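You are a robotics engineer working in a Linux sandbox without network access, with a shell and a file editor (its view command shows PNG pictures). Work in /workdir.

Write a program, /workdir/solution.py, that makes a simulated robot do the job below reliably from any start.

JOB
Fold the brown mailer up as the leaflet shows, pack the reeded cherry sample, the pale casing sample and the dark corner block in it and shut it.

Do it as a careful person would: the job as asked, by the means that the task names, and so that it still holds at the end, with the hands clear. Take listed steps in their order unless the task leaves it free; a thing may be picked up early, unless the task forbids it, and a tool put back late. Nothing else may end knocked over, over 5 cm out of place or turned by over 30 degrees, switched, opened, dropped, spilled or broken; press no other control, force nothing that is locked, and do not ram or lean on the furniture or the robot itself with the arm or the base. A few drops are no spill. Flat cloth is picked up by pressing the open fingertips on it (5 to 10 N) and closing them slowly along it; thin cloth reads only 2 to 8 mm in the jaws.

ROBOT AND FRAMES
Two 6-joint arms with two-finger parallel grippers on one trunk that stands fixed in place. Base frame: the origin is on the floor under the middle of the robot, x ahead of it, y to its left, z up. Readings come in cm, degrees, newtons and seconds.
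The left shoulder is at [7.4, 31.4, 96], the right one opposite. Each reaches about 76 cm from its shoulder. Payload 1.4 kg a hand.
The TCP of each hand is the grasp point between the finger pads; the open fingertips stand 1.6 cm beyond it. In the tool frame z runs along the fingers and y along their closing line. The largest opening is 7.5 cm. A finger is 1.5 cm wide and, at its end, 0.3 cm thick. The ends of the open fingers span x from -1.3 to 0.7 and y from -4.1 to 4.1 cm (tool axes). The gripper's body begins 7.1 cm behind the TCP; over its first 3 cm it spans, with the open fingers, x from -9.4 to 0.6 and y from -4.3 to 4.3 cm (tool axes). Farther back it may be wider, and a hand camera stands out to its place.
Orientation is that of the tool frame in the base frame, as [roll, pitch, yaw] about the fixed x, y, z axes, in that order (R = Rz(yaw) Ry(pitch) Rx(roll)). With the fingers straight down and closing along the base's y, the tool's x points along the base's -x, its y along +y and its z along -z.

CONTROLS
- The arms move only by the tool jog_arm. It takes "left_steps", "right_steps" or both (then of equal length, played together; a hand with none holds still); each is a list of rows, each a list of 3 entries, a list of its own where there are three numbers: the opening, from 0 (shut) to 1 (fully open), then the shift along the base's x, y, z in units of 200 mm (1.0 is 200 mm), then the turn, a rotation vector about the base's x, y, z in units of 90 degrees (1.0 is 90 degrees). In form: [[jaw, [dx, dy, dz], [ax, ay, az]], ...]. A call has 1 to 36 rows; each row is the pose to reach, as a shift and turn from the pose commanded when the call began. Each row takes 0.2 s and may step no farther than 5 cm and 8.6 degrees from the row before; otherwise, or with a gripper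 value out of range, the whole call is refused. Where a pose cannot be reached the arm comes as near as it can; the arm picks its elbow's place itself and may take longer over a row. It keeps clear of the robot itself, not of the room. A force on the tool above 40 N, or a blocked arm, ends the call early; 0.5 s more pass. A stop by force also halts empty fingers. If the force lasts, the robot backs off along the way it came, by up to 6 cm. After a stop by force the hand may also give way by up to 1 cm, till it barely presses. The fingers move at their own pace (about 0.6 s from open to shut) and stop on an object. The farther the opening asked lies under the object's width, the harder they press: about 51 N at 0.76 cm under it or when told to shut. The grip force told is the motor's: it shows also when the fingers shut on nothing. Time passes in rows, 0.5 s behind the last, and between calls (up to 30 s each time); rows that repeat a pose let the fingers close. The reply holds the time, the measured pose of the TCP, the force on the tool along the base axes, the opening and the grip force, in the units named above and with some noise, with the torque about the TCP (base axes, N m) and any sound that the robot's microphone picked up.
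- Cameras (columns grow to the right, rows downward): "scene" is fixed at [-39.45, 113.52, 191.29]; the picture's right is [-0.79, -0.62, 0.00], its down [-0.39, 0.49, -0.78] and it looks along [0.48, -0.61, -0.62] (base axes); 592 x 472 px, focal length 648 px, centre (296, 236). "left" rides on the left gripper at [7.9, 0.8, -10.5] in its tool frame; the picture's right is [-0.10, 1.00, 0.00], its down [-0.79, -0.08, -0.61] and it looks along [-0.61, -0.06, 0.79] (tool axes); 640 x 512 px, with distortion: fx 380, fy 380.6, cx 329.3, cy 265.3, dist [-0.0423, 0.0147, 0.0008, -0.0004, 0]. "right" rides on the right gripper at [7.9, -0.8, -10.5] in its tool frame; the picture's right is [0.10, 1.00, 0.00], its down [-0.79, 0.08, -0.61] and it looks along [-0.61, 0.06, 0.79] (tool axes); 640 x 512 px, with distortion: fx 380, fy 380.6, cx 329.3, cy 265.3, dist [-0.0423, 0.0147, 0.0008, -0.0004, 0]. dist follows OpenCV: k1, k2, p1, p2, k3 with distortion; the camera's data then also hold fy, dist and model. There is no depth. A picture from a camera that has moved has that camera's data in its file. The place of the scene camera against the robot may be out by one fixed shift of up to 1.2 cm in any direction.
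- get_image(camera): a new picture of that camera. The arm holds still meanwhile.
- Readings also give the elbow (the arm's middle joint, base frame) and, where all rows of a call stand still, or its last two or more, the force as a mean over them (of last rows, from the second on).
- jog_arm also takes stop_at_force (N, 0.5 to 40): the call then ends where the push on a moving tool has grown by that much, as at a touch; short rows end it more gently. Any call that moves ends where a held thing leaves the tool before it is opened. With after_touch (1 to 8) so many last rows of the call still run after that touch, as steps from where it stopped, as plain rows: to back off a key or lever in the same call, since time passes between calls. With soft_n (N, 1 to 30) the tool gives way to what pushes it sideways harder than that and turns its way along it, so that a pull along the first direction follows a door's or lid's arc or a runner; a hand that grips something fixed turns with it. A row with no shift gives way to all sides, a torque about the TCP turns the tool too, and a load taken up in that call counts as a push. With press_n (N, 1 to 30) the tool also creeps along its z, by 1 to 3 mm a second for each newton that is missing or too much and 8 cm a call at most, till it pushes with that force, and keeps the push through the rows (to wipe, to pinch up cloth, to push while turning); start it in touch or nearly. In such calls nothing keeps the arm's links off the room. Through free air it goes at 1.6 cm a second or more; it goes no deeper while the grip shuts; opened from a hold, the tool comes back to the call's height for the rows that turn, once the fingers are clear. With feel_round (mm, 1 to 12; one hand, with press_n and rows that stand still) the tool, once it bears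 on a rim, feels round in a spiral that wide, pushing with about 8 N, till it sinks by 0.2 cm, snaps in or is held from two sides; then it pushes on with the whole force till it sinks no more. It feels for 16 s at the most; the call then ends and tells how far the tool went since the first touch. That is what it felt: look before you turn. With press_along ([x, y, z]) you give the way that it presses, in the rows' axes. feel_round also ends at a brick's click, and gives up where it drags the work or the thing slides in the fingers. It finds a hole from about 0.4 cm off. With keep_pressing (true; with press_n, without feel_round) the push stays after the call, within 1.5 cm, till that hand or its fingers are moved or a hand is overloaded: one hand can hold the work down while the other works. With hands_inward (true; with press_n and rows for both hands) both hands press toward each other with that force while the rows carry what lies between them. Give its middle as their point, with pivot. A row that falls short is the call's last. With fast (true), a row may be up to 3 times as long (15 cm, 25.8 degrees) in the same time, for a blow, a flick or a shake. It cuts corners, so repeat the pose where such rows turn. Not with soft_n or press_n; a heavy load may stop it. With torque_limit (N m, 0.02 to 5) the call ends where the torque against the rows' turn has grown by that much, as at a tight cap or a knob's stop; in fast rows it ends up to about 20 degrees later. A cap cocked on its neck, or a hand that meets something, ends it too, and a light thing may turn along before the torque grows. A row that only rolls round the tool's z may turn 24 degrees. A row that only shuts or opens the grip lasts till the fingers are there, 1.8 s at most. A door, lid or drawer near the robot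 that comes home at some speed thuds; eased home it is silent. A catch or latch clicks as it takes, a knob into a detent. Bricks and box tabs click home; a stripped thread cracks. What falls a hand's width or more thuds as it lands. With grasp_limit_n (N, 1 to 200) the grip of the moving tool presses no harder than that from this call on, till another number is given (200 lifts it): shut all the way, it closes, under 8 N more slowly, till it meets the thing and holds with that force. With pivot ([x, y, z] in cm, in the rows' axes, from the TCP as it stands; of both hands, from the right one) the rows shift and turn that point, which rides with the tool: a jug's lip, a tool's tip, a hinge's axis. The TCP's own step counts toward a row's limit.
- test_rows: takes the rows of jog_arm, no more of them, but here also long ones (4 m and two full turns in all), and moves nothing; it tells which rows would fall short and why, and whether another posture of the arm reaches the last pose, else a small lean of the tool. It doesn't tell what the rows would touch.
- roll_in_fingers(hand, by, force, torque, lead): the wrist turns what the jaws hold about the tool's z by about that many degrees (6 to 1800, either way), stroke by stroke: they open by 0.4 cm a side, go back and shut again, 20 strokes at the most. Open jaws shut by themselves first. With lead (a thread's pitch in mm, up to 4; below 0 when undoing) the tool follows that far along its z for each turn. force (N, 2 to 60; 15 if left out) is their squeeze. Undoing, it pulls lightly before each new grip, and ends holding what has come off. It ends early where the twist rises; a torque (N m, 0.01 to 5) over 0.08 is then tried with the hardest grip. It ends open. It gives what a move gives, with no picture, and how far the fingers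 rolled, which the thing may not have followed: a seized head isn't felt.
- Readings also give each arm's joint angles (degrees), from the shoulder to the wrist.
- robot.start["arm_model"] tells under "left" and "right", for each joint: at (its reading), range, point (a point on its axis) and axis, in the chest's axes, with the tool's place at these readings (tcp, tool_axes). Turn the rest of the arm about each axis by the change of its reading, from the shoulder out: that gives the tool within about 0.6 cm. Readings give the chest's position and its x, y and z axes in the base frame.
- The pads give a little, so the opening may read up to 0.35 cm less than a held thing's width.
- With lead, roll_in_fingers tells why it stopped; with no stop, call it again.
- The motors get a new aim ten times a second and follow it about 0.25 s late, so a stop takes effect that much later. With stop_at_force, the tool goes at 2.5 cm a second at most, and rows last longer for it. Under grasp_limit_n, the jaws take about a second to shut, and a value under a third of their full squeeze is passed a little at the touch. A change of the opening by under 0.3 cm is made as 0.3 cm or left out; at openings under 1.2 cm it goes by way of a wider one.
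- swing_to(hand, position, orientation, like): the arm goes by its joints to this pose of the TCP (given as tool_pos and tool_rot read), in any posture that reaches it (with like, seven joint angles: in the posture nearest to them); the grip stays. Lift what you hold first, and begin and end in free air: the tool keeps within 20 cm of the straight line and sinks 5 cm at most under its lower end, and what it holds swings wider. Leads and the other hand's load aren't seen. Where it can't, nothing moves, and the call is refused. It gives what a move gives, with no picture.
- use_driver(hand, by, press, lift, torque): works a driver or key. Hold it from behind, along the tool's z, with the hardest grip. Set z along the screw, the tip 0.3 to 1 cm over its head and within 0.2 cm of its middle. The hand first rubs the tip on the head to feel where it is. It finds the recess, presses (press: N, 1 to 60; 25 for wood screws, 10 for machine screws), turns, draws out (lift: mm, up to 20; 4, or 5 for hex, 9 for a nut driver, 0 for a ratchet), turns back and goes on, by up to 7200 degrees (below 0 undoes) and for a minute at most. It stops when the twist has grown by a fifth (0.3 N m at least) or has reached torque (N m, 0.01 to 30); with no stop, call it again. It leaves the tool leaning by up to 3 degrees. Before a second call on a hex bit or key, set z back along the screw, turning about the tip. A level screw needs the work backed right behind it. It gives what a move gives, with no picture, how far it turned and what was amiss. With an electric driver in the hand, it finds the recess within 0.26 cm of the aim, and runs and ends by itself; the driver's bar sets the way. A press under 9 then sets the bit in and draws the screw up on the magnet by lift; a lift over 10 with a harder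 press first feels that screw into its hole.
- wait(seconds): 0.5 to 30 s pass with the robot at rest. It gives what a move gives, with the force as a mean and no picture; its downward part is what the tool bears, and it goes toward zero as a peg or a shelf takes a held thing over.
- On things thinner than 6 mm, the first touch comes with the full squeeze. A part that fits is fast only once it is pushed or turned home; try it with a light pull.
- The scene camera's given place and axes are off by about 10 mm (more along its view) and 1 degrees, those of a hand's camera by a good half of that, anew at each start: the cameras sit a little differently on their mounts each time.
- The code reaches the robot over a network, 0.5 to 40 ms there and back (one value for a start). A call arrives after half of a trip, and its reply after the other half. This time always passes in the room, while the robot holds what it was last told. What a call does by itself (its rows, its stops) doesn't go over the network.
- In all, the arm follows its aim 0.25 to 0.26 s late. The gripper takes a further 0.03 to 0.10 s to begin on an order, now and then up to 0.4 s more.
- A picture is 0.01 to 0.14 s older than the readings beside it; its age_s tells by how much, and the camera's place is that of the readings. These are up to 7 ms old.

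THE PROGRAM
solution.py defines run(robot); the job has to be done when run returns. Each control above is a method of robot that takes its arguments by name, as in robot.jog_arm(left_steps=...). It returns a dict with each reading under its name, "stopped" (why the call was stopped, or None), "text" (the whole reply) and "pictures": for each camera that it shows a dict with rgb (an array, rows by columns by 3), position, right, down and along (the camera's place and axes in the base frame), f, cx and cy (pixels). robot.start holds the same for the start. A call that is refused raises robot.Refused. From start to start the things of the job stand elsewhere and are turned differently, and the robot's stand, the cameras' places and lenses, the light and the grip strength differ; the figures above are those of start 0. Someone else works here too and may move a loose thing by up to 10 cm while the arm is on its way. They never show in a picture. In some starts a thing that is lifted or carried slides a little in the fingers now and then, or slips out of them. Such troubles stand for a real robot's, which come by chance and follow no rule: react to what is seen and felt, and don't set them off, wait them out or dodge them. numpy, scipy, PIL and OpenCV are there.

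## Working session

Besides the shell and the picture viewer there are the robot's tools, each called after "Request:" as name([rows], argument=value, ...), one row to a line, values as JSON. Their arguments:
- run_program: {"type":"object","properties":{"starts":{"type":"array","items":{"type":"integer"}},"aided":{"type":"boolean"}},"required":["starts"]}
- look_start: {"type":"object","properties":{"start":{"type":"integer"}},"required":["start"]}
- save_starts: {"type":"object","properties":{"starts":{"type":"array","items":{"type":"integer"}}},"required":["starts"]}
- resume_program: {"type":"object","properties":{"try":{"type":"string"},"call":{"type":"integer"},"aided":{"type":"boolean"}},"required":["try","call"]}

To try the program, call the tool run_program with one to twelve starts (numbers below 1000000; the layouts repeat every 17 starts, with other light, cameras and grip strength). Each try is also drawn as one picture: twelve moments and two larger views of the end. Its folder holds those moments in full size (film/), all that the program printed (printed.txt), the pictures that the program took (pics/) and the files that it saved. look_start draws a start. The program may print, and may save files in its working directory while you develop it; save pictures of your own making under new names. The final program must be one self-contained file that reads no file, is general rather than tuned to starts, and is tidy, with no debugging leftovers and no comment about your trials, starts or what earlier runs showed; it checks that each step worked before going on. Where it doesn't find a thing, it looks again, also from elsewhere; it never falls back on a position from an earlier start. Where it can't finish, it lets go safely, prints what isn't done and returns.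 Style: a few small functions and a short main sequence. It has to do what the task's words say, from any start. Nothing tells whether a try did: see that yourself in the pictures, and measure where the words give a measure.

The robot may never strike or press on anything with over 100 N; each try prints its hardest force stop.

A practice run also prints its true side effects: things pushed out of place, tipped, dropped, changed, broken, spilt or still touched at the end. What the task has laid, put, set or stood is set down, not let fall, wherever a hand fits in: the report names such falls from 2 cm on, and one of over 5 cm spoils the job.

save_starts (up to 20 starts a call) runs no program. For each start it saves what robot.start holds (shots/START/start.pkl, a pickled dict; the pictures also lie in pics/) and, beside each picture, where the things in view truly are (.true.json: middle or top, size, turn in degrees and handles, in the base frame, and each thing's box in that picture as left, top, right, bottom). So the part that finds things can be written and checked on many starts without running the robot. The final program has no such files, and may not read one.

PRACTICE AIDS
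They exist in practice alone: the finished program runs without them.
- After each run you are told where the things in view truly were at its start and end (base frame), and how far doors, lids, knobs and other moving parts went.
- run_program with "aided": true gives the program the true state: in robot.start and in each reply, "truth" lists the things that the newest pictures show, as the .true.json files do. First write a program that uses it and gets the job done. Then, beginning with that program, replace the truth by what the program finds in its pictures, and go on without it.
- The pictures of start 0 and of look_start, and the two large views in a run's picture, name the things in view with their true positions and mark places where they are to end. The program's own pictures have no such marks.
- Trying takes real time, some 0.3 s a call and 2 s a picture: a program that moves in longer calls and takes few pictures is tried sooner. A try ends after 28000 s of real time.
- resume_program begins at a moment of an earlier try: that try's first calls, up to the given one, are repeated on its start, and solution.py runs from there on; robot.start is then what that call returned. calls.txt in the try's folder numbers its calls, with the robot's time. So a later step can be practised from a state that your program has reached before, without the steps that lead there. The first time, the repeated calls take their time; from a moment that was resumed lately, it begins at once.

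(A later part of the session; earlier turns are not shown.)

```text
truly, parts that move: brown mailer left front ear turns from 90 (shut) to 0 (open) degrees: -0 at the start, -0 to 144.5 on the way, 89.5 at the end; brown mailer front wall turns from 90 (shut) to 0 (open) degrees: 0 at the start, -1.6 to 90.5 on the way, 89.4 at the end; brown mailer right front ear turns from 90 (shut) to 0 (open) degrees: -0 at the start, -0.1 to 144.4 on the way, 89.5 at the end; brown mailer left outer wall turns from 90 (shut) to 0 (open) degrees: -0 at the start, -0.6 to 90.4 on the way, 89.6 at the end; brown mailer left wall top turns from 90 (shut) to 0 (open) degrees: 0 at the start, -0.2 to 144.9 on the way, 90.4 at the end; brown mailer left inner wall turns from 90 (shut) to 0 (open) degrees: 0 at the start, 0 to 109.4 on the way, 89.6 at the end; brown mailer right outer wall turns from 90 (shut) to 0 (open) degrees: -0 at the start, -0.1 to 90.4 on the way, 89.6 at the end; brown mailer right wall top turns from 90 (shut) to 0 (open) degrees: 0 at the start, -0.2 to 149.2 on the way, 88.3 at the end
survey 32; make_room 135; fold_back_wall 186; fold_front_wall 193; fold_right_side 278; fold_left_side 362; pack_samples 448; fold_wings 494; close_box 557; real 1372 sim 1010

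start 40: the program ran to its end; ended at 766 s after 424 calls; force stops 0; side effects: none; picture: runs/113_start40/film.png
truly, at the start (base frame, cm): brown mailer middle [34.3, -20.4, 74.1], turned -116.0 degrees; reeded cherry sample middle [32.5, 3.9, 74.9], turned -111.0 degrees; brown mailer inside top [34.7, -20.5, 74.3], turned -116.0 degrees; pale casing sample middle [48.5, 20.6, 74.9], turned -34.0 degrees; dark corner block middle [30.6, -58.8, 74.9], turned -51.0 degrees; brown mailer left front ear middle [31.7, -5.8, 74.1], turned to -0.0 degrees (shut 90.0, open 0.0); brown mailer front wall middle [26.4, -16.6, 74.1], turned to 0.0 degrees (shut 90.0, open 0.0); brown mailer left outer wall middle [40.0, -8.6, 74.1], turned to -0.0 degrees (shut 90.0, open 0.0); brown mailer left wall top middle [41.5, -5.5, 74.1], turned to 0.0 degrees (shut 90.0, open 0.0); brown mailer right outer wall middle [28.7, -32.1, 74.1], turned to -0.0 degrees (shut 90.0, open 0.0); brown mailer left inner wall middle [43.0, -2.4, 74.1], turned to 0.0 degrees (shut 90.0, open 0.0); brown mailer right wall top middle [27.2, -35.2, 74.1], turned to 0.0 degrees (shut 90.0, open 0.0); brown mailer right inner wall middle [25.7, -38.3, 74.1], turned to 0.0 degrees (shut 90.0, open 0.0); brown mailer right front ear middle [21.3, -27.4, 74.1], turned to -0.0 degrees (shut 90.0, open 0.0); brown mailer right back ear middle [37.0, -34.9, 74.1], turned to 0.0 degrees (shut 90.0, open 0.0); brown mailer left back ear middle [47.3, -13.3, 74.1], turned to 0.0 degrees (shut 90.0, open 0.0)
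truly, at the end (base frame, cm): brown mailer middle [42.8, -0.6, 74.1], turned -88.0 degrees; reeded cherry sample middle [43.3, 4.8, 75.2], turned -94.0 degrees; brown mailer inside top [43.2, -0.6, 74.3], turned -88.0 degrees; pale casing sample middle [43.3, -5.5, 75.2], turned -85.0 degrees; dark corner block middle [21.9, -54.5, 74.9], turned -51.0 degrees; brown mailer right lid wing middle [49.1, -11.4, 86.0], turned to 0.2 degrees (shut 90.0, open 0.0); brown mailer right wall top middle [43.2, -10.1, 80.5], turned to 88.4 degrees (shut 90.0, open 0.0); brown mailer right outer wall middle [43.2, -10.4, 77.3], turned to 89.6 degrees (shut 90.0, open 0.0); brown mailer tuck flap middle [48.9, -0.4, 94.2], turned to 0.2 degrees (shut 90.0, open 0.0); brown mailer left lid wing middle [48.3, 10.6, 86.0], turned to 0.2 degrees (shut 90.0, open 0.0); brown mailer front wall middle [37.1, -0.8, 77.3], turned to 89.3 degrees (shut 90.0, open 0.0); brown mailer left wall top middle [42.5, 8.9, 80.5], turned to 86.7 degrees (shut 90.0, open 0.0); brown mailer lid middle [48.7, -0.4, 85.9], turned to -0.6 degrees (shut 90.0, open 0.0)
truly, parts that move: brown mailer left front ear turns from 90 (shut) to 0 (open) degrees: -0 at the start, -1.3 to 146.3 on the way, 89.5 at the end; brown mailer front wall turns from 90 (shut) to 0 (open) degrees: 0 at the start, -1.4 to 90.3 on the way, 89.3 at the end; brown mailer left outer wall turns from 90 (shut) to 0 (open) degrees: -0 at the start, -0.3 to 90.4 on the way, 89.6 at the end; brown mailer left wall top turns from 90 (shut) to 0 (open) degrees: 0 at the start, -0.2 to 145.1 on the way, 86.7 at the end; brown mailer right outer wall turns from 90 (shut) to 0 (open) degrees: -0 at the start, -0 to 90.4 on the way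, 89.6 at the end; brown mailer left inner wall turns from 90 (shut) to 0 (open) degrees: 0 at the start, 0 to 108 on the way, 92.7 at the end; brown mailer right wall top turns from 90 (shut) to 0 (open) degrees: 0 at the start, -0.3 to 148 on the way, 88.4 at the end; brown mailer right inner wall turns from 90 (shut) to 0 (open) degrees: 0 at the start, 0 to 105.1 on the way, 91 at the end
survey 32; make_room 126; fold_back_wall 171; fold_front_wall 178; fold_right_side 263; fold_left_side 338; FAIL 424 Trouble('the dark corner block was not found')
real 1059 sim 766

start 41: the program ran to its end; ended at 388 s after 216 calls; force stops 5, the hardest at 40 N; side effects: none; picture: runs/113_start41/film.png
truly, at the start (base frame, cm): brown mailer middle [33.4, -26.9, 74.1], turned 76.0 degrees; reeded cherry sample middle [41.4, 9.1, 74.9], turned 55.0 degrees; brown mailer inside top [33.0, -26.8, 74.3], turned 76.0 degrees; pale casing sample middle [40.8, 23.7, 74.9], turned -86.0 degrees; dark corner block middle [49.0, -46.8, 74.9], turned -77.0 degrees; brown mailer back wall middle [24.9, -24.8, 74.1], turned to -0.0 degrees (shut 90.0, open 0.0); brown mailer left back ear middle [22.1, -36.5, 74.1], turned to 0.0 degrees (shut 90.0, open 0.0); brown mailer left outer wall middle [30.3, -39.5, 74.1], turned to -0.0 degrees (shut 90.0, open 0.0); brown mailer lid middle [16.5, -22.7, 74.1], turned to -0.0 degrees (shut 90.0, open 0.0); brown mailer front wall middle [41.9, -29.0, 74.1], turned to 0.0 degrees (shut 90.0, open 0.0); brown mailer left lid wing middle [13.8, -33.4, 74.1], turned to 0.0 degrees (shut 90.0, open 0.0); brown mailer left wall top middle [29.4, -42.9, 74.1], turned to 0.0 degrees (shut 90.0, open 0.0); brown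 mailer right back ear middle [27.9, -13.2, 74.1], turned to 0.0 degrees (shut 90.0, open 0.0); brown mailer right outer wall middle [36.6, -14.3, 74.1], turned to -0.0 degrees (shut 90.0, open 0.0); brown mailer left front ear middle [38.9, -40.6, 74.1], turned to -0.0 degrees (shut 90.0, open 0.0); brown mailer left inner wall middle [28.6, -46.2, 74.1], turned to 0.0 degrees (shut 90.0, open 0.0)
truly, at the end (base frame, cm): brown mailer middle [39.8, -5.3, 74.2], turned 0.0 degrees; reeded cherry sample middle [56.6, 32.5, 74.9], turned 93.0 degrees; brown mailer inside top [39.8, -4.9, 74.3], turned 0.0 degrees; pale casing sample middle [56.9, 41.4, 74.9], turned -79.0 degrees; dark corner block middle [50.5, -50.2, 74.9], turned -99.0 degrees; brown mailer tuck flap middle [39.9, 20.5, 74.2], turned to 0.1 degrees (shut 90.0, open 0.0); brown mailer left front ear middle [27.7, -13.9, 74.2], turned to -0.1 degrees (shut 90.0, open 0.0); brown mailer left lid wing middle [28.8, 12.3, 74.2], turned to 0.1 degrees (shut 90.0, open 0.0); brown mailer lid middle [39.9, 12.2, 74.2], turned to 0.3 degrees (shut 90.0, open 0.0); brown mailer front wall middle [39.7, -14.0, 74.2], turned to 1.2 degrees (shut 90.0, open 0.0); brown mailer right lid wing middle [50.9, 12.2, 74.2], turned to 0.2 degrees (shut 90.0, open 0.0); brown mailer left back ear middle [27.8, 3.5, 74.2], turned to 0.1 degrees (shut 90.0, open 0.0); brown mailer back wall middle [39.8, 3.6, 74.1], turned to 0.0 degrees (shut 90.0, open 0.0); brown mailer left outer wall middle [26.8, -5.2, 74.2], turned to 0.0 degrees (shut 90.0, open 0.0); brown mailer left wall top middle [23.3, -5.2, 74.2], turned to -0.2 degrees (shut 90.0, open 0.0); brown mailer left inner wall middle [19.9, -5.2, 74.2], turned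 to 0.1 degrees (shut 90.0, open 0.0)
truly, parts that move: brown mailer back wall turns from 90 (shut) to 0 (open) degrees: -0 at the start, -0.1 to 2 on the way, 0 at the end; brown mailer left back ear turns from 90 (shut) to 0 (open) degrees: 0 at the start, 0 to 0.1 on the way, 0.1 at the end; brown mailer left outer wall turns from 90 (shut) to 0 (open) degrees: -0 at the start, -0.3 to 0.4 on the way, 0 at the end; brown mailer lid turns from 90 (shut) to 0 (open) degrees: -0 at the start, -0 to 1.5 on the way, 0.3 at the end; brown mailer front wall turns from 90 (shut) to 0 (open) degrees: 0 at the start, 0 to 1.7 on the way, 1.2 at the end; brown mailer left lid wing turns from 90 (shut) to 0 (open) degrees: 0 at the start, 0 to 0.2 on the way, 0.1 at the end; brown mailer left wall top turns from 90 (shut) to 0 (open) degrees: 0 at the start, -0.2 to 0 on the way, -0.2 at the end; brown mailer right back ear turns from 90 (shut) to 0 (open) degrees: 0 at the start, -0.1 to 0.4 on the way, 0.4 at the end
survey 32; make_room 138; FAIL 216 Trouble('the blank could not be lifted')
real 435 sim 388

start 42: the program ran to its end; ended at 1052 s after 562 calls; force stops 1, the hardest at 40 N; side effects: none; picture: runs/113_start42/film.png
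truly, at the start (base frame, cm): brown mailer middle [41.1, -7.6, 74.1], turned -83.0 degrees; reeded cherry sample middle [37.9, 36.7, 74.9], turned -58.0 degrees; brown mailer inside top [41.5, -7.6, 74.3], turned -83.0 degrees; pale casing sample middle [55.8, 23.9, 74.9], turned -18.0 degrees; dark corner block middle [40.2, -39.2, 74.9], turned 109.0 degrees; brown mailer front wall middle [32.4, -8.7, 74.1], turned to -0.0 degrees (shut 90.0, open 0.0); brown mailer right front ear middle [34.0, -20.6, 74.1], turned to -0.0 degrees (shut 90.0, open 0.0); brown mailer left front ear middle [31.0, 3.2, 74.1], turned to -0.0 degrees (shut 90.0, open 0.0); brown mailer right outer wall middle [42.7, -20.5, 74.1], turned to -0.0 degrees (shut 90.0, open 0.0); brown mailer left outer wall middle [39.5, 5.3, 74.1], turned to -0.0 degrees (shut 90.0, open 0.0); brown mailer right wall top middle [43.1, -24.0, 74.1], turned to 0.0 degrees (shut 90.0, open 0.0); brown mailer left wall top middle [39.0, 8.7, 74.1], turned to 0.0 degrees (shut 90.0, open 0.0); brown mailer back wall middle [49.8, -6.5, 74.1], turned to -0.0 degrees (shut 90.0, open 0.0); brown mailer right inner wall middle [43.6, -27.4, 74.1], turned to 0.0 degrees (shut 90.0, open 0.0); brown mailer left inner wall middle [38.6, 12.1, 74.1], turned to 0.0 degrees (shut 90.0, open 0.0); brown mailer right back ear middle [51.2, -18.4, 74.1], turned to 0.0 degrees (shut 90.0, open 0.0)
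truly, at the end (base frame, cm): brown mailer middle [43.8, 0.5, 74.1], turned -86.0 degrees; reeded cherry sample middle [43.0, 5.4, 75.2], turned -85.0 degrees; brown mailer inside top [44.2, 0.5, 74.3], turned -86.0 degrees; pale casing sample middle [43.8, -4.4, 75.2], turned -89.0 degrees; dark corner block middle [44.0, 0.7, 75.2], turned 94.0 degrees; brown mailer left wall top middle [43.1, 10.0, 80.5], turned to 89.0 degrees (shut 90.0, open 0.0); brown mailer left outer wall middle [43.1, 10.3, 77.3], turned to 89.6 degrees (shut 90.0, open 0.0); brown mailer left inner wall middle [43.1, 9.6, 77.4], turned to 90.4 degrees (shut 90.0, open 0.0); brown mailer left lid wing middle [43.3, 9.0, 77.9], turned to 93.3 degrees (shut 90.0, open 0.0); brown mailer right wall top middle [44.5, -9.0, 80.5], turned to 85.9 degrees (shut 90.0, open 0.0); brown mailer right outer wall middle [44.5, -9.4, 77.3], turned to 89.6 degrees (shut 90.0, open 0.0); brown mailer right inner wall middle [44.4, -8.6, 77.4], turned to 93.4 degrees (shut 90.0, open 0.0); brown mailer right lid wing middle [44.5, -8.1, 77.9], turned to 91.9 degrees (shut 90.0, open 0.0); brown mailer right back ear middle [47.5, -8.8, 77.1], turned to 89.5 degrees (shut 90.0, open 0.0); brown mailer lid middle [43.8, 0.5, 80.2], turned to 91.5 degrees (shut 90.0, open 0.0); brown mailer front wall middle [38.1, 0.1, 77.3], turned to 89.4 degrees (shut 90.0, open 0.0)
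truly, parts that move: brown mailer front wall turns from 90 (shut) to 0 (open) degrees: -0 at the start, -0.9 to 90.9 on the way, 89.4 at the end; brown mailer right front ear turns from 90 (shut) to 0 (open) degrees: -0 at the start, -0 to 142.2 on the way, 89.5 at the end; brown mailer left front ear turns from 90 (shut) to 0 (open) degrees: -0 at the start, -0 to 145 on the way, 89.5 at the end; brown mailer right outer wall turns from 90 (shut) to 0 (open) degrees: -0 at the start, -0.1 to 90.4 on the way, 89.6 at the end; brown mailer left outer wall turns from 90 (shut) to 0 (open) degrees: -0 at the start, -0.3 to 90.4 on the way, 89.6 at the end; brown mailer right wall top turns from 90 (shut) to 0 (open) degrees: 0 at the start, -0.1 to 149.5 on the way, 85.9 at the end; brown mailer left wall top turns from 90 (shut) to 0 (open) degrees: 0 at the start, 0 to 153 on the way, 89 at the end; brown mailer back wall turns from 90 (shut) to 0 (open) degrees: -0 at the start, -0 to 160.8 on the way, 90.9 at the end
survey 32; make_room 127; fold_back_wall 193; fold_front_wall 202; fold_right_side 297; fold_left_side 370; pack_samples 456; fold_wings 502; close_box 562; real 1483 sim 1052

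start 43: the program ran to its end; ended at 977 s after 514 calls; force stops 0; side effects: none; picture: runs/113_start43/film.png
truly, at the start (base frame, cm): brown mailer middle [45.6, -16.9, 74.1], turned -66.0 degrees; reeded cherry sample middle [42.9, 19.2, 74.9], turned 103.0 degrees; brown mailer inside top [45.9, -16.8, 74.3], turned -66.0 degrees; pale casing sample middle [55.5, 11.4, 74.9], turned 20.0 degrees; dark corner block middle [52.6, -50.3, 74.9], turned -58.0 degrees; brown mailer front wall middle [37.5, -20.5, 74.1], turned to 0.0 degrees (shut 90.0, open 0.0); brown mailer left inner wall middle [37.5, 1.3, 74.1], turned to 0.0 degrees (shut 90.0, open 0.0); brown mailer right front ear middle [42.5, -31.4, 74.1], turned to -0.0 degrees (shut 90.0, open 0.0); brown mailer left wall top middle [38.9, -1.8, 74.1], turned to 0.0 degrees (shut 90.0, open 0.0); brown mailer left front ear middle [32.8, -9.5, 74.1], turned to -0.0 degrees (shut 90.0, open 0.0); brown mailer left outer wall middle [40.3, -5.0, 74.1], turned to -0.0 degrees (shut 90.0, open 0.0); brown mailer right outer wall middle [50.8, -28.8, 74.1], turned to -0.0 degrees (shut 90.0, open 0.0); brown mailer right wall top middle [52.2, -32.0, 74.1], turned to 0.0 degrees (shut 90.0, open 0.0); brown mailer left back ear middle [48.7, -2.5, 74.1], turned to 0.0 degrees (shut 90.0, open 0.0); brown mailer right inner wall middle [53.6, -35.2, 74.1], turned to 0.0 degrees (shut 90.0, open 0.0); brown mailer back wall middle [53.6, -13.4, 74.1], turned to -0.0 degrees (shut 90.0, open 0.0)
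truly, at the end (base frame, cm): brown mailer middle [43.4, 0.5, 74.1], turned -88.0 degrees; reeded cherry sample middle [43.7, 5.6, 75.2], turned 89.0 degrees; brown mailer inside top [43.8, 0.5, 74.3], turned -88.0 degrees; pale casing sample middle [43.8, -4.6, 75.2], turned 95.0 degrees; dark corner block middle [43.3, 0.6, 75.2], turned 1.0 degrees; brown mailer left wall top middle [43.1, 10.0, 80.4], turned to 91.4 degrees (shut 90.0, open 0.0); brown mailer right wall top middle [43.7, -9.1, 80.5], turned to 88.7 degrees (shut 90.0, open 0.0); brown mailer left outer wall middle [43.1, 10.3, 77.3], turned to 89.6 degrees (shut 90.0, open 0.0); brown mailer left lid wing middle [43.2, 9.2, 77.9], turned to 89.0 degrees (shut 90.0, open 0.0); brown mailer right outer wall middle [43.7, -9.4, 77.3], turned to 89.6 degrees (shut 90.0, open 0.0); brown mailer right inner wall middle [43.6, -8.7, 77.4], turned to 90.7 degrees (shut 90.0, open 0.0); brown mailer right lid wing middle [43.7, -8.2, 77.9], turned to 90.9 degrees (shut 90.0, open 0.0); brown mailer right back ear middle [46.7, -9.0, 77.1], turned to 89.5 degrees (shut 90.0, open 0.0); brown mailer front wall middle [37.7, 0.3, 77.3], turned to 89.4 degrees (shut 90.0, open 0.0); brown mailer lid middle [43.4, 0.5, 80.2], turned to 91.5 degrees (shut 90.0, open 0.0); brown mailer tuck flap middle [38.0, 0.3, 77.2], turned to 88.1 degrees (shut 90.0, open 0.0)
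truly, parts that move: brown mailer front wall turns from 90 (shut) to 0 (open) degrees: 0 at the start, -1.3 to 89.7 on the way, 89.4 at the end; brown mailer left inner wall turns from 90 (shut) to 0 (open) degrees: 0 at the start, 0 to 103.2 on the way, 87.9 at the end; brown mailer right front ear turns from 90 (shut) to 0 (open) degrees: -0 at the start, -0.1 to 142.8 on the way, 89.5 at the end; brown mailer left wall top turns from 90 (shut) to 0 (open) degrees: 0 at the start, -0.2 to 150.5 on the way, 91.4 at the end; brown mailer left front ear turns from 90 (shut) to 0 (open) degrees: -0 at the start, -0 to 146.5 on the way, 89.5 at the end; brown mailer left outer wall turns from 90 (shut) to 0 (open) degrees: -0 at the start, -0.6 to 90.4 on the way, 89.6 at the end; brown mailer right outer wall turns from 90 (shut) to 0 (open) degrees: -0 at the start, -0.1 to 90.4 on the way, 89.6 at the end; brown mailer right wall top turns from 90 (shut) to 0 (open) degrees: 0 at the start, -0.2 to 149.5 on the way, 88.7 at the end
survey 28; make_room 109; fold_back_wall 178; fold_front_wall 185; fold_right_side 269; fold_left_side 343; pack_samples 413; fold_wings 452; close_box 514; real 1396 sim 977

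start 46: the program ran to its end; ended at 991 s after 532 calls; force stops 0; side effects: none; picture: runs/113_start46/film.png
truly, at the start (base frame, cm): brown mailer middle [37.6, -6.1, 74.1], turned -113.0 degrees; reeded cherry sample middle [45.6, 25.9, 74.9], turned 34.0 degrees; brown mailer inside top [37.9, -6.2, 74.3], turned -113.0 degrees; pale casing sample middle [29.7, 21.0, 74.9], turned -125.0 degrees; dark corner block middle [44.2, -33.2, 74.9], turned 175.0 degrees; brown mailer left front ear middle [34.1, 8.3, 74.1], turned to -0.0 degrees (shut 90.0, open 0.0); brown mailer left outer wall middle [42.5, 5.9, 74.1], turned to -0.0 degrees (shut 90.0, open 0.0); brown mailer left wall top middle [43.9, 9.1, 74.1], turned to 0.0 degrees (shut 90.0, open 0.0); brown mailer front wall middle [29.4, -2.7, 74.1], turned to 0.0 degrees (shut 90.0, open 0.0); brown mailer left inner wall middle [45.2, 12.3, 74.1], turned to 0.0 degrees (shut 90.0, open 0.0); brown mailer right outer wall middle [32.6, -18.1, 74.1], turned to -0.0 degrees (shut 90.0, open 0.0); brown mailer right front ear middle [25.0, -13.8, 74.1], turned to -0.0 degrees (shut 90.0, open 0.0); brown mailer right wall top middle [31.2, -21.3, 74.1], turned to 0.0 degrees (shut 90.0, open 0.0); brown mailer right inner wall middle [29.9, -24.5, 74.1], turned to 0.0 degrees (shut 90.0, open 0.0); brown mailer right back ear middle [41.0, -20.5, 74.1], turned to 0.0 degrees (shut 90.0, open 0.0); brown mailer back wall middle [45.7, -9.5, 74.1], turned to -0.0 degrees (shut 90.0, open 0.0)
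truly, at the end (base frame, cm): brown mailer middle [43.9, 0.6, 74.1], turned -83.0 degrees; reeded cherry sample middle [43.8, 5.6, 75.2], turned 95.0 degrees; brown mailer inside top [44.3, 0.7, 74.3], turned -83.0 degrees; pale casing sample middle [44.7, -4.0, 75.2], turned -82.0 degrees; dark corner block middle [44.3, 0.7, 75.2], turned -174.0 degrees; brown mailer left wall top middle [42.7, 10.1, 80.4], turned to 91.6 degrees (shut 90.0, open 0.0); brown mailer left outer wall middle [42.6, 10.4, 77.3], turned to 89.6 degrees (shut 90.0, open 0.0); brown mailer left inner wall middle [42.7, 9.7, 77.3], turned to 87.7 degrees (shut 90.0, open 0.0); brown mailer left lid wing middle [42.9, 9.2, 77.9], turned to 91.7 degrees (shut 90.0, open 0.0); brown mailer right wall top middle [45.1, -8.8, 80.5], turned to 90.2 degrees (shut 90.0, open 0.0); brown mailer right outer wall middle [45.1, -9.2, 77.3], turned to 89.6 degrees (shut 90.0, open 0.0); brown mailer right inner wall middle [45.1, -8.4, 77.4], turned to 89.2 degrees (shut 90.0, open 0.0); brown mailer right lid wing middle [45.1, -8.0, 77.9], turned to 90.8 degrees (shut 90.0, open 0.0); brown mailer right back ear middle [48.2, -8.4, 77.1], turned to 89.5 degrees (shut 90.0, open 0.0); brown mailer lid middle [43.9, 0.6, 80.2], turned to 91.5 degrees (shut 90.0, open 0.0); brown mailer front wall middle [38.3, -0.1, 77.3], turned to 89.4 degrees (shut 90.0, open 0.0)
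truly, parts that move: brown mailer left front ear turns from 90 (shut) to 0 (open) degrees: -0 at the start, -0 to 148.5 on the way, 89.5 at the end; brown mailer left outer wall turns from 90 (shut) to 0 (open) degrees: -0 at the start, -0.5 to 90.4 on the way, 89.6 at the end; brown mailer left wall top turns from 90 (shut) to 0 (open) degrees: 0 at the start, 0 to 145.8 on the way, 91.6 at the end; brown mailer front wall turns from 90 (shut) to 0 (open) degrees: 0 at the start, -1.1 to 90.6 on the way, 89.4 at the end; brown mailer left inner wall turns from 90 (shut) to 0 (open) degrees: 0 at the start, 0 to 104.3 on the way, 87.7 at the end; brown mailer right outer wall turns from 90 (shut) to 0 (open) degrees: -0 at the start, -0.6 to 90.4 on the way, 89.6 at the end; brown mailer right front ear turns from 90 (shut) to 0 (open) degrees: -0 at the start, -0 to 143.1 on the way, 89.5 at the end; brown mailer right wall top turns from 90 (shut) to 0 (open) degrees: 0 at the start, -0.2 to 148.7 on the way, 90.2 at the end
survey 32; make_room 126; fold_back_wall 175; fold_front_wall 182; fold_right_side 269; fold_left_side 346; pack_samples 424; fold_wings 468; close_box 532; real 1363 sim 991

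start 47: the program ran to its end; ended at 995 s after 529 calls; force stops 0; side effects: none; picture: runs/113_start47/film.png
truly, at the start (base frame, cm): brown mailer middle [42.4, -14.4, 74.1], turned -92.0 degrees; reeded cherry sample middle [33.6, 18.7, 74.9], turned 127.0 degrees; brown mailer inside top [42.8, -14.5, 74.3], turned -92.0 degrees; pale casing sample middle [54.6, 13.4, 74.9], turned -134.0 degrees; dark corner block middle [37.9, -52.2, 74.9], turned 69.0 degrees; brown mailer right front ear middle [33.3, -26.1, 74.1], turned to -0.0 degrees (shut 90.0, open 0.0); brown mailer left front ear middle [34.1, -2.2, 74.1], turned to -0.0 degrees (shut 90.0, open 0.0); brown mailer front wall middle [33.6, -14.2, 74.1], turned to 0.0 degrees (shut 90.0, open 0.0); brown mailer right outer wall middle [42.0, -27.4, 74.1], turned to -0.0 degrees (shut 90.0, open 0.0); brown mailer right wall top middle [41.8, -30.9, 74.1], turned to 0.0 degrees (shut 90.0, open 0.0); brown mailer right inner wall middle [41.7, -34.3, 74.1], turned to 0.0 degrees (shut 90.0, open 0.0); brown mailer left wall top middle [42.9, 2.0, 74.1], turned to 0.0 degrees (shut 90.0, open 0.0); brown mailer left inner wall middle [43.1, 5.5, 74.1], turned to 0.0 degrees (shut 90.0, open 0.0); brown mailer left outer wall middle [42.8, -1.5, 74.1], turned to -0.0 degrees (shut 90.0, open 0.0); brown mailer right back ear middle [50.7, -26.7, 74.1], turned to 0.0 degrees (shut 90.0, open 0.0); brown mailer back wall middle [51.2, -14.7, 74.1], turned to -0.0 degrees (shut 90.0, open 0.0)
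truly, at the end (base frame, cm): brown mailer middle [43.1, 0.5, 74.1], turned -82.0 degrees; reeded cherry sample middle [42.8, 5.7, 75.2], turned 95.0 degrees; brown mailer inside top [43.5, 0.6, 74.3], turned -82.0 degrees; pale casing sample middle [44.4, -3.8, 75.2], turned -82.0 degrees; dark corner block middle [43.7, 0.9, 75.2], turned 97.0 degrees; brown mailer left wall top middle [41.9, 10.0, 80.4], turned to 91.7 degrees (shut 90.0, open 0.0); brown mailer left outer wall middle [41.8, 10.3, 77.3], turned to 89.6 degrees (shut 90.0, open 0.0); brown mailer left inner wall middle [41.9, 9.6, 77.3], turned to 87.7 degrees (shut 90.0, open 0.0); brown mailer left lid wing middle [42.1, 9.2, 77.9], turned to 89.0 degrees (shut 90.0, open 0.0); brown mailer right wall top middle [44.4, -8.9, 80.5], turned to 85.7 degrees (shut 90.0, open 0.0); brown mailer right outer wall middle [44.5, -9.2, 77.3], turned to 89.6 degrees (shut 90.0, open 0.0); brown mailer right inner wall middle [44.4, -8.5, 77.4], turned to 93.6 degrees (shut 90.0, open 0.0); brown mailer right lid wing middle [44.4, -8.0, 77.9], turned to 90.6 degrees (shut 90.0, open 0.0); brown mailer right back ear middle [47.5, -8.5, 77.1], turned to 89.5 degrees (shut 90.0, open 0.0); brown mailer lid middle [43.2, 0.6, 80.2], turned to 91.5 degrees (shut 90.0, open 0.0); brown mailer front wall middle [37.5, -0.2, 77.3], turned to 89.4 degrees (shut 90.0, open 0.0)
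truly, parts that move: brown mailer right front ear turns from 90 (shut) to 0 (open) degrees: -0 at the start, -0.1 to 141.8 on the way, 89.5 at the end; brown mailer left front ear turns from 90 (shut) to 0 (open) degrees: -0 at the start, -0 to 145.8 on the way, 89.5 at the end; brown mailer front wall turns from 90 (shut) to 0 (open) degrees: 0 at the start, -1.3 to 90.3 on the way, 89.4 at the end; brown mailer right outer wall turns from 90 (shut) to 0 (open) degrees: -0 at the start, -0 to 90.4 on the way, 89.6 at the end; brown mailer right wall top turns from 90 (shut) to 0 (open) degrees: 0 at the start, -0.2 to 148.6 on the way, 85.7 at the end; brown mailer right inner wall turns from 90 (shut) to 0 (open) degrees: 0 at the start, 0 to 110.3 on the way, 93.6 at the end; brown mailer left wall top turns from 90 (shut) to 0 (open) degrees: 0 at the start, -0.1 to 148 on the way, 91.7 at the end; brown mailer left inner wall turns from 90 (shut) to 0 (open) degrees: 0 at the start, 0 to 103.7 on the way, 87.7 at the end
survey 30; make_room 112; fold_back_wall 166; fold_front_wall 175; fold_right_side 272; fold_left_side 357; pack_samples 433; fold_wings 473; close_box 529; real 1360 sim 996

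start 48: the program ran to its end; ended at 1073 s after 590 calls; force stops 0; side effects: none; picture: runs/113_start48/film.png
truly, at the start (base frame, cm): brown mailer middle [40.9, -12.5, 74.1], turned -105.0 degrees; reeded cherry sample middle [34.1, 15.5, 74.9], turned -37.0 degrees; brown mailer inside top [41.3, -12.6, 74.3], turned -105.0 degrees; pale casing sample middle [63.3, 12.5, 74.9], turned 7.0 degrees; dark corner block middle [49.8, -37.9, 74.9], turned 119.0 degrees; brown mailer right front ear middle [29.4, -21.8, 74.1], turned to -0.0 degrees (shut 90.0, open 0.0); brown mailer right outer wall middle [37.5, -25.0, 74.1], turned to -0.0 degrees (shut 90.0, open 0.0); brown mailer right wall top middle [36.6, -28.4, 74.1], turned to 0.0 degrees (shut 90.0, open 0.0); brown mailer left front ear middle [35.7, 1.4, 74.1], turned to -0.0 degrees (shut 90.0, open 0.0); brown mailer front wall middle [32.5, -10.2, 74.1], turned to 0.0 degrees (shut 90.0, open 0.0); brown mailer right inner wall middle [35.7, -31.7, 74.1], turned to 0.0 degrees (shut 90.0, open 0.0); brown mailer right back ear middle [46.2, -26.3, 74.1], turned to 0.0 degrees (shut 90.0, open 0.0); brown mailer back wall middle [49.4, -14.8, 74.1], turned to -0.0 degrees (shut 90.0, open 0.0); brown mailer left outer wall middle [44.3, 0.1, 74.1], turned to -0.0 degrees (shut 90.0, open 0.0); brown mailer left wall top middle [45.2, 3.5, 74.1], turned to 0.0 degrees (shut 90.0, open 0.0); brown mailer left inner wall middle [46.1, 6.8, 74.1], turned to 0.0 degrees (shut 90.0, open 0.0)
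truly, at the end (base frame, cm): brown mailer middle [43.4, 0.2, 74.1], turned -83.0 degrees; reeded cherry sample middle [42.8, 5.1, 75.2], turned -84.0 degrees; brown mailer inside top [43.8, 0.3, 74.3], turned -83.0 degrees; pale casing sample middle [44.2, -5.0, 75.2], turned -80.0 degrees; dark corner block middle [43.3, 0.2, 75.2], turned 97.0 degrees; brown mailer left wall top middle [42.2, 9.7, 80.5], turned to 89.9 degrees (shut 90.0, open 0.0); brown mailer left outer wall middle [42.2, 10.0, 77.3], turned to 89.6 degrees (shut 90.0, open 0.0); brown mailer left lid wing middle [42.4, 8.9, 77.9], turned to 89.3 degrees (shut 90.0, open 0.0); brown mailer right wall top middle [44.5, -9.2, 80.5], turned to 90.4 degrees (shut 90.0, open 0.0); brown mailer right outer wall middle [44.6, -9.6, 77.3], turned to 89.6 degrees (shut 90.0, open 0.0); brown mailer right inner wall middle [44.5, -8.9, 77.3], turned to 89.0 degrees (shut 90.0, open 0.0); brown mailer right lid wing middle [44.5, -8.4, 77.9], turned to 90.3 degrees (shut 90.0, open 0.0); brown mailer right back ear middle [47.6, -8.9, 77.1], turned to 89.5 degrees (shut 90.0, open 0.0); brown mailer lid middle [43.4, 0.2, 80.2], turned to 91.5 degrees (shut 90.0, open 0.0); brown mailer front wall middle [37.7, -0.5, 77.3], turned to 89.3 degrees (shut 90.0, open 0.0); brown mailer tuck flap middle [38.0, -0.4, 77.2], turned to 88.1 degrees (shut 90.0, open 0.0)
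truly, parts that move: brown mailer right front ear turns from 90 (shut) to 0 (open) degrees: -0 at the start, -0 to 143.1 on the way, 89.5 at the end; brown mailer right outer wall turns from 90 (shut) to 0 (open) degrees: -0 at the start, -0 to 90.4 on the way, 89.6 at the end; brown mailer right wall top turns from 90 (shut) to 0 (open) degrees: 0 at the start, -0.2 to 148.8 on the way, 90.4 at the end; brown mailer left front ear turns from 90 (shut) to 0 (open) degrees: -0 at the start, -0 to 144.7 on the way, 89.5 at the end; brown mailer front wall turns from 90 (shut) to 0 (open) degrees: 0 at the start, -0.8 to 90.1 on the way, 89.3 at the end; brown mailer right inner wall turns from 90 (shut) to 0 (open) degrees: 0 at the start, 0 to 110 on the way, 89 at the end; brown mailer right back ear turns from 90 (shut) to 0 (open) degrees: 0 at the start, -77.8 to 153.2 on the way, 89.5 at the end; brown mailer back wall turns from 90 (shut) to 0 (open) degrees: -0 at the start, -0.1 to 160.9 on the way, 90.9 at the end
survey 32; make_room 146; fold_back_wall 193; fold_front_wall 202; fold_right_side 293; fold_left_side 371; pack_samples 473; fold_wings 526; close_box 590; real 1425 sim 1074

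start 49: the program ran to its end; ended at 1220 s after 646 calls; force stops 2, the hardest at 40 N; side effects: none; picture: runs/113_start49/film.png
truly, at the start (base frame, cm): brown mailer middle [40.0, -18.6, 74.1], turned -177.0 degrees; reeded cherry sample middle [42.7, 8.7, 74.9], turned 152.0 degrees; brown mailer inside top [40.0, -19.0, 74.3], turned -177.0 degrees; pale casing sample middle [36.4, 22.7, 74.9], turned -48.0 degrees; dark corner block middle [36.3, -53.6, 74.9], turned -108.0 degrees; brown mailer right back ear middle [28.4, -27.9, 74.1], turned to 0.0 degrees (shut 90.0, open 0.0); brown mailer back wall middle [40.4, -27.4, 74.1], turned to -0.0 degrees (shut 90.0, open 0.0); brown mailer right lid wing middle [29.8, -36.6, 74.1], turned to 0.0 degrees (shut 90.0, open 0.0); brown mailer right outer wall middle [27.0, -19.2, 74.1], turned to -0.0 degrees (shut 90.0, open 0.0); brown mailer lid middle [40.8, -36.0, 74.1], turned to -0.0 degrees (shut 90.0, open 0.0); brown mailer right front ear middle [27.6, -10.5, 74.1], turned to -0.0 degrees (shut 90.0, open 0.0); brown mailer right wall top middle [23.5, -19.4, 74.1], turned to 0.0 degrees (shut 90.0, open 0.0); brown mailer right inner wall middle [20.1, -19.6, 74.1], turned to 0.0 degrees (shut 90.0, open 0.0); brown mailer front wall middle [39.6, -9.9, 74.1], turned to 0.0 degrees (shut 90.0, open 0.0); brown mailer tuck flap middle [41.2, -44.3, 74.1], turned to -0.0 degrees (shut 90.0, open 0.0); brown mailer left back ear middle [52.4, -26.7, 74.1], turned to 0.0 degrees (shut 90.0, open 0.0)
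truly, at the end (base frame, cm): brown mailer middle [43.2, 1.1, 74.1], turned -82.0 degrees; reeded cherry sample middle [43.1, 6.2, 75.2], turned -84.0 degrees; brown mailer inside top [43.6, 1.1, 74.3], turned -82.0 degrees; pale casing sample middle [44.8, -3.5, 75.2], turned -79.0 degrees; dark corner block middle [43.4, 1.2, 75.2], turned -82.0 degrees; brown mailer left wall top middle [41.9, 10.5, 80.4], turned to 90.9 degrees (shut 90.0, open 0.0); brown mailer left outer wall middle [41.8, 10.8, 77.3], turned to 89.6 degrees (shut 90.0, open 0.0); brown mailer left lid wing middle [42.1, 9.8, 77.9], turned to 89.0 degrees (shut 90.0, open 0.0); brown mailer right wall top middle [44.6, -8.3, 80.5], turned to 85.1 degrees (shut 90.0, open 0.0); brown mailer right outer wall middle [44.6, -8.7, 77.3], turned to 89.6 degrees (shut 90.0, open 0.0); brown mailer right inner wall middle [44.5, -8.0, 77.4], turned to 94.2 degrees (shut 90.0, open 0.0); brown mailer right lid wing middle [44.6, -7.5, 77.9], turned to 90.2 degrees (shut 90.0, open 0.0); brown mailer right back ear middle [47.6, -7.9, 77.1], turned to 89.5 degrees (shut 90.0, open 0.0); brown mailer lid middle [43.3, 1.1, 80.2], turned to 91.5 degrees (shut 90.0, open 0.0); brown mailer front wall middle [37.6, 0.3, 77.3], turned to 89.4 degrees (shut 90.0, open 0.0); brown mailer tuck flap middle [37.9, 0.3, 77.2], turned to 88.1 degrees (shut 90.0, open 0.0)
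truly, parts that move: brown mailer right back ear turns from 90 (shut) to 0 (open) degrees: 0 at the start, -78.2 to 148.9 on the way, 89.5 at the end; brown mailer back wall turns from 90 (shut) to 0 (open) degrees: -0 at the start, -0.1 to 161.1 on the way, 90.9 at the end; brown mailer right lid wing turns from 90 (shut) to 0 (open) degrees: 0 at the start, 0 to 152.5 on the way, 90.2 at the end; brown mailer right outer wall turns from 90 (shut) to 0 (open) degrees: -0 at the start, -0.1 to 90.4 on the way, 89.6 at the end; brown mailer lid turns from 90 (shut) to 0 (open) degrees: -0 at the start, -6.5 to 91.5 on the way, 91.5 at the end; brown mailer right front ear turns from 90 (shut) to 0 (open) degrees: -0 at the start, -0 to 142.2 on the way, 89.5 at the end; brown mailer right wall top turns from 90 (shut) to 0 (open) degrees: 0 at the start, -0.2 to 149.6 on the way, 85.1 at the end; brown mailer right inner wall turns from 90 (shut) to 0 (open) degrees: 0 at the start, 0 to 110.1 on the way, 94.2 at the end
survey 32; make_room 159; fold_back_wall 281; fold_front_wall 291; fold_right_side 390; fold_left_side 470; pack_samples 545; fold_wings 591; close_box 646; real 1648 sim 1220

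start 50: the program ran to its end; ended at 1018 s after 556 calls; force stops 0; side effects: none; picture: runs/113_start50/film.png
truly, at the start (base frame, cm): brown mailer middle [41.6, -4.5, 74.1], turned -86.0 degrees; reeded cherry sample middle [33.2, 26.8, 74.9], turned 104.0 degrees; brown mailer inside top [42.0, -4.5, 74.3], turned -86.0 degrees; pale casing sample middle [57.8, 17.8, 74.9], turned -105.0 degrees; dark corner block middle [48.6, -40.5, 74.9], turned -137.0 degrees; brown mailer right front ear middle [33.8, -17.1, 74.1], turned to -0.0 degrees (shut 90.0, open 0.0); brown mailer left front ear middle [32.0, 6.8, 74.1], turned to -0.0 degrees (shut 90.0, open 0.0); brown mailer right outer wall middle [42.5, -17.5, 74.1], turned to -0.0 degrees (shut 90.0, open 0.0); brown mailer left wall top middle [40.3, 11.9, 74.1], turned to 0.0 degrees (shut 90.0, open 0.0); brown mailer right wall top middle [42.8, -20.9, 74.1], turned to 0.0 degrees (shut 90.0, open 0.0); brown mailer left inner wall middle [40.1, 15.4, 74.1], turned to 0.0 degrees (shut 90.0, open 0.0); brown mailer left outer wall middle [40.6, 8.5, 74.1], turned to -0.0 degrees (shut 90.0, open 0.0); brown mailer right inner wall middle [43.1, -24.4, 74.1], turned to 0.0 degrees (shut 90.0, open 0.0); brown mailer front wall middle [32.8, -5.2, 74.1], turned to 0.0 degrees (shut 90.0, open 0.0); brown mailer right back ear middle [51.1, -15.8, 74.1], turned to 0.0 degrees (shut 90.0, open 0.0); brown mailer left back ear middle [49.3, 8.1, 74.1], turned to 0.0 degrees (shut 90.0, open 0.0)
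truly, at the end (base frame, cm): brown mailer middle [45.7, 0.5, 74.1], turned -83.0 degrees; reeded cherry sample middle [46.0, 5.6, 75.2], turned 94.0 degrees; brown mailer inside top [46.1, 0.6, 74.3], turned -83.0 degrees; pale casing sample middle [46.8, -4.0, 75.2], turned -84.0 degrees; dark corner block middle [46.1, 0.7, 75.2], turned -83.0 degrees; brown mailer left wall top middle [44.6, 10.0, 80.5], turned to 83.7 degrees (shut 90.0, open 0.0); brown mailer left outer wall middle [44.6, 10.3, 77.3], turned to 89.6 degrees (shut 90.0, open 0.0); brown mailer right wall top middle [46.8, -8.9, 80.4], turned to 91.4 degrees (shut 90.0, open 0.0); brown mailer left inner wall middle [44.7, 9.6, 77.4], turned to 95.7 degrees (shut 90.0, open 0.0); brown mailer left lid wing middle [44.9, 9.1, 77.9], turned to 93.2 degrees (shut 90.0, open 0.0); brown mailer right outer wall middle [46.9, -9.3, 77.3], turned to 89.6 degrees (shut 90.0, open 0.0); brown mailer right inner wall middle [46.8, -8.5, 77.3], turned to 87.9 degrees (shut 90.0, open 0.0); brown mailer right lid wing middle [46.9, -8.1, 77.9], turned to 89.3 degrees (shut 90.0, open 0.0); brown mailer right back ear middle [49.9, -8.6, 77.1], turned to 89.5 degrees (shut 90.0, open 0.0); brown mailer lid middle [45.8, 0.5, 80.2], turned to 91.5 degrees (shut 90.0, open 0.0); brown mailer front wall middle [40.1, -0.1, 77.3], turned to 89.4 degrees (shut 90.0, open 0.0)
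truly, parts that move: brown mailer right front ear turns from 90 (shut) to 0 (open) degrees: -0 at the start, -0 to 138.8 on the way, 89.5 at the end; brown mailer left front ear turns from 90 (shut) to 0 (open) degrees: -0 at the start, -0 to 145.1 on the way, 89.5 at the end; brown mailer right outer wall turns from 90 (shut) to 0 (open) degrees: -0 at the start, -0 to 90.4 on the way, 89.6 at the end; brown mailer left wall top turns from 90 (shut) to 0 (open) degrees: 0 at the start, 0 to 145 on the way, 83.7 at the end; brown mailer right wall top turns from 90 (shut) to 0 (open) degrees: 0 at the start, -0.2 to 146.7 on the way, 91.4 at the end; brown mailer left inner wall turns from 90 (shut) to 0 (open) degrees: 0 at the start, 0 to 111.2 on the way, 95.7 at the end; brown mailer left outer wall turns from 90 (shut) to 0 (open) degrees: -0 at the start, -0.3 to 90.4 on the way, 89.6 at the end; brown mailer right inner wall turns from 90 (shut) to 0 (open) degrees: 0 at the start, 0 to 102.4 on the way, 87.9 at the end
survey 32; make_room 147; fold_back_wall 198; fold_front_wall 205; fold_right_side 294; fold_left_side 369; pack_samples 445; fold_wings 493; close_box 556; real 1447 sim 1018
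```

```bash
cd /workdir; for s in 35 37 38 40 41 42 43 46 47 48 49 50; do echo "== $s"; grep -E "False|let_go|trouble|STOPPED|REFUSED|pick_up .* None|pull_closer|lift_edge|pinch_base" runs/113_start$s/log.txt | cut -c1-120 | sed 's/done //; s/\[0.0, [0-9.]*\]//' | tr '\n' ';' | cut -c1-1500; echo; done
```

```text
== 35
#140 t208 lift_edge False ;#148 t226 lift_edge True ;#150 t232 pinch_base True ;

== 37
#157 t235 lift_edge False ;#165 t253 lift_edge True ;#167 t258 pinch_base True ;#542 t987 STOPPED stopped in row 5 (right hand): the held thing left the tool; the commanded pose is now the measured on;

== 38
#147 t217 lift_edge False ;#155 t235 lift_edge True ;#157 t241 pinch_base True ;#540 t975 STOPPED stopped in row 4 (right hand): the held thing left the tool; the commanded pose is now the measured on;

== 40
#138 t215 lift_edge False ;#146 t232 lift_edge True ;#148 t238 pinch_base True ;#398 t738 pick_up dark corner block None;

== 41
#150 t225 lift_edge False ;#155 t236 STOPPED stopped in row 11 (right hand): the force on the tool passed its limit at 40 N (the readings are from ;#155 t236   trouble in move stopped in row 11 (right hand): the force on the tool passed its limit at 40 N (the readings;#155 t236   trouble in lift_edge stopped in row 11 (right hand): the force on the tool passed its limit at 40 N (the rea;#156 t241   trouble in move left hand out of reach, approached as far as the arm can;#156 t241   trouble in let_go left hand out of reach, approached as far as the arm can;#157 t246 let_go right;#168 t268 STOPPED stopped in row 11 (right hand): the force on the tool passed its limit at 40 N (the readings are from ;#168 t268   trouble in move stopped in row 11 (right hand): the force on the tool passed its limit at 40 N (the readings;#168 t268   trouble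 in lift_edge stopped in row 11 (right hand): the force on the tool passed its limit at 40 N (the rea;#169 t274   trouble in move left hand out of reach, approached as far as the arm can;#169 t274   trouble in let_go left hand out of reach, approached as far as the arm can;#170 t279 let_go right;#183 t303 lift_edge False ;#188 t313 STOPPED stopped in row 10 (right hand): the force on the tool passed its limit at 40 N (the readings are from ;#188 t313   trouble in move stopped in row 10 (right hand): the force on the tool passed its limit at 40 N (the readings;#188 t313   trouble in lift_edge stopped in row 10 (right hand): the force on the tool p

== 42
#139 t205 lift_edge False ;#144 t216 STOPPED stopped in row 10 (right hand): the force on the tool passed its limit at 40 N (the readings are from ;#144 t216   trouble in move stopped in row 10 (right hand): the force on the tool passed its limit at 40 N (the readings;#144 t216   trouble in lift_edge stopped in row 10 (right hand): the force on the tool passed its limit at 40 N (the rea;#145 t221   trouble in move left hand out of reach, approached as far as the arm can;#145 t221   trouble in let_go left hand out of reach, approached as far as the arm can;#146 t226 let_go right;#160 t255 lift_edge True ;#162 t260 pinch_base True ;#545 t1018 STOPPED stopped in row 4 (right hand): the held thing left the tool; the commanded pose is now the measured o;

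== 43
#121 t183 lift_edge False ;#128 t195 lift_edge False ;#135 t207 lift_edge False ;#143 t225 lift_edge True ;#145 t231 pinch_base True ;

== 46
#138 t206 lift_edge False ;#146 t224 lift_edge True ;#148 t229 pinch_base True ;#517 t959 STOPPED stopped in row 2 (right hand): the held thing left the tool; the commanded pose is now the measured on;

== 47
#124 t186 lift_edge False ;#132 t203 lift_edge True ;#134 t208 pinch_base True ;

== 48
#70 t102 pull_closer left None;#70 t102 pick_up pale casing sample None;#158 t243 lift_edge False ;#166 t260 lift_edge True ;#168 t266 pinch_base True ;#406 t740 STOPPED stopped in row 9 (left hand): the held thing left the tool; the commanded pose is now the measured one;#407 t741 place_in_box False [3.05, 0.0];#411 t747 lies_in_box False ;

== 49
#171 t265 lift_edge False ;#178 t278 lift_edge False ;#185 t290 lift_edge False ;#190 t301 STOPPED stopped in row 11 (right hand): the force on the tool passed its limit at 40 N (the readings are from ;#190 t301   trouble in move stopped in row 11 (right hand): the force on the tool passed its limit at 40 N (the readings;#190 t301   trouble in lift_edge stopped in row 11 (right hand): the force on the tool passed its limit at 40 N (the rea;#191 t306   trouble in move left hand out of reach, approached as far as the arm can;#191 t306   trouble in let_go left hand out of reach, approached as far as the arm can;#192 t311 let_go right;#205 t335 lift_edge False ;#210 t346 STOPPED stopped in row 11 (right hand): the force on the tool passed its limit at 40 N (the readings are from ;#210 t346   trouble in move stopped in row 11 (right hand): the force on the tool passed its limit at 40 N (the readings;#210 t346   trouble in lift_edge stopped in row 11 (right hand): the force on the tool passed its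 limit at 40 N (the rea;#211 t351   trouble in move left hand out of reach, approached as far as the arm can;#211 t351   trouble in let_go left hand out of reach, approached as far as the arm can;#212 t356 let_go right;#225 t380 lift_edge False ;#232 t392 lift_edge False ;#239 t404 lift_edge False ;#247 t422 lift_edge True ;#249 t427 pinch_base True ;

== 50
#159 t225 lift_edge False ;#167 t243 lift_edge True ;#169 t248 pinch_base True ;
```

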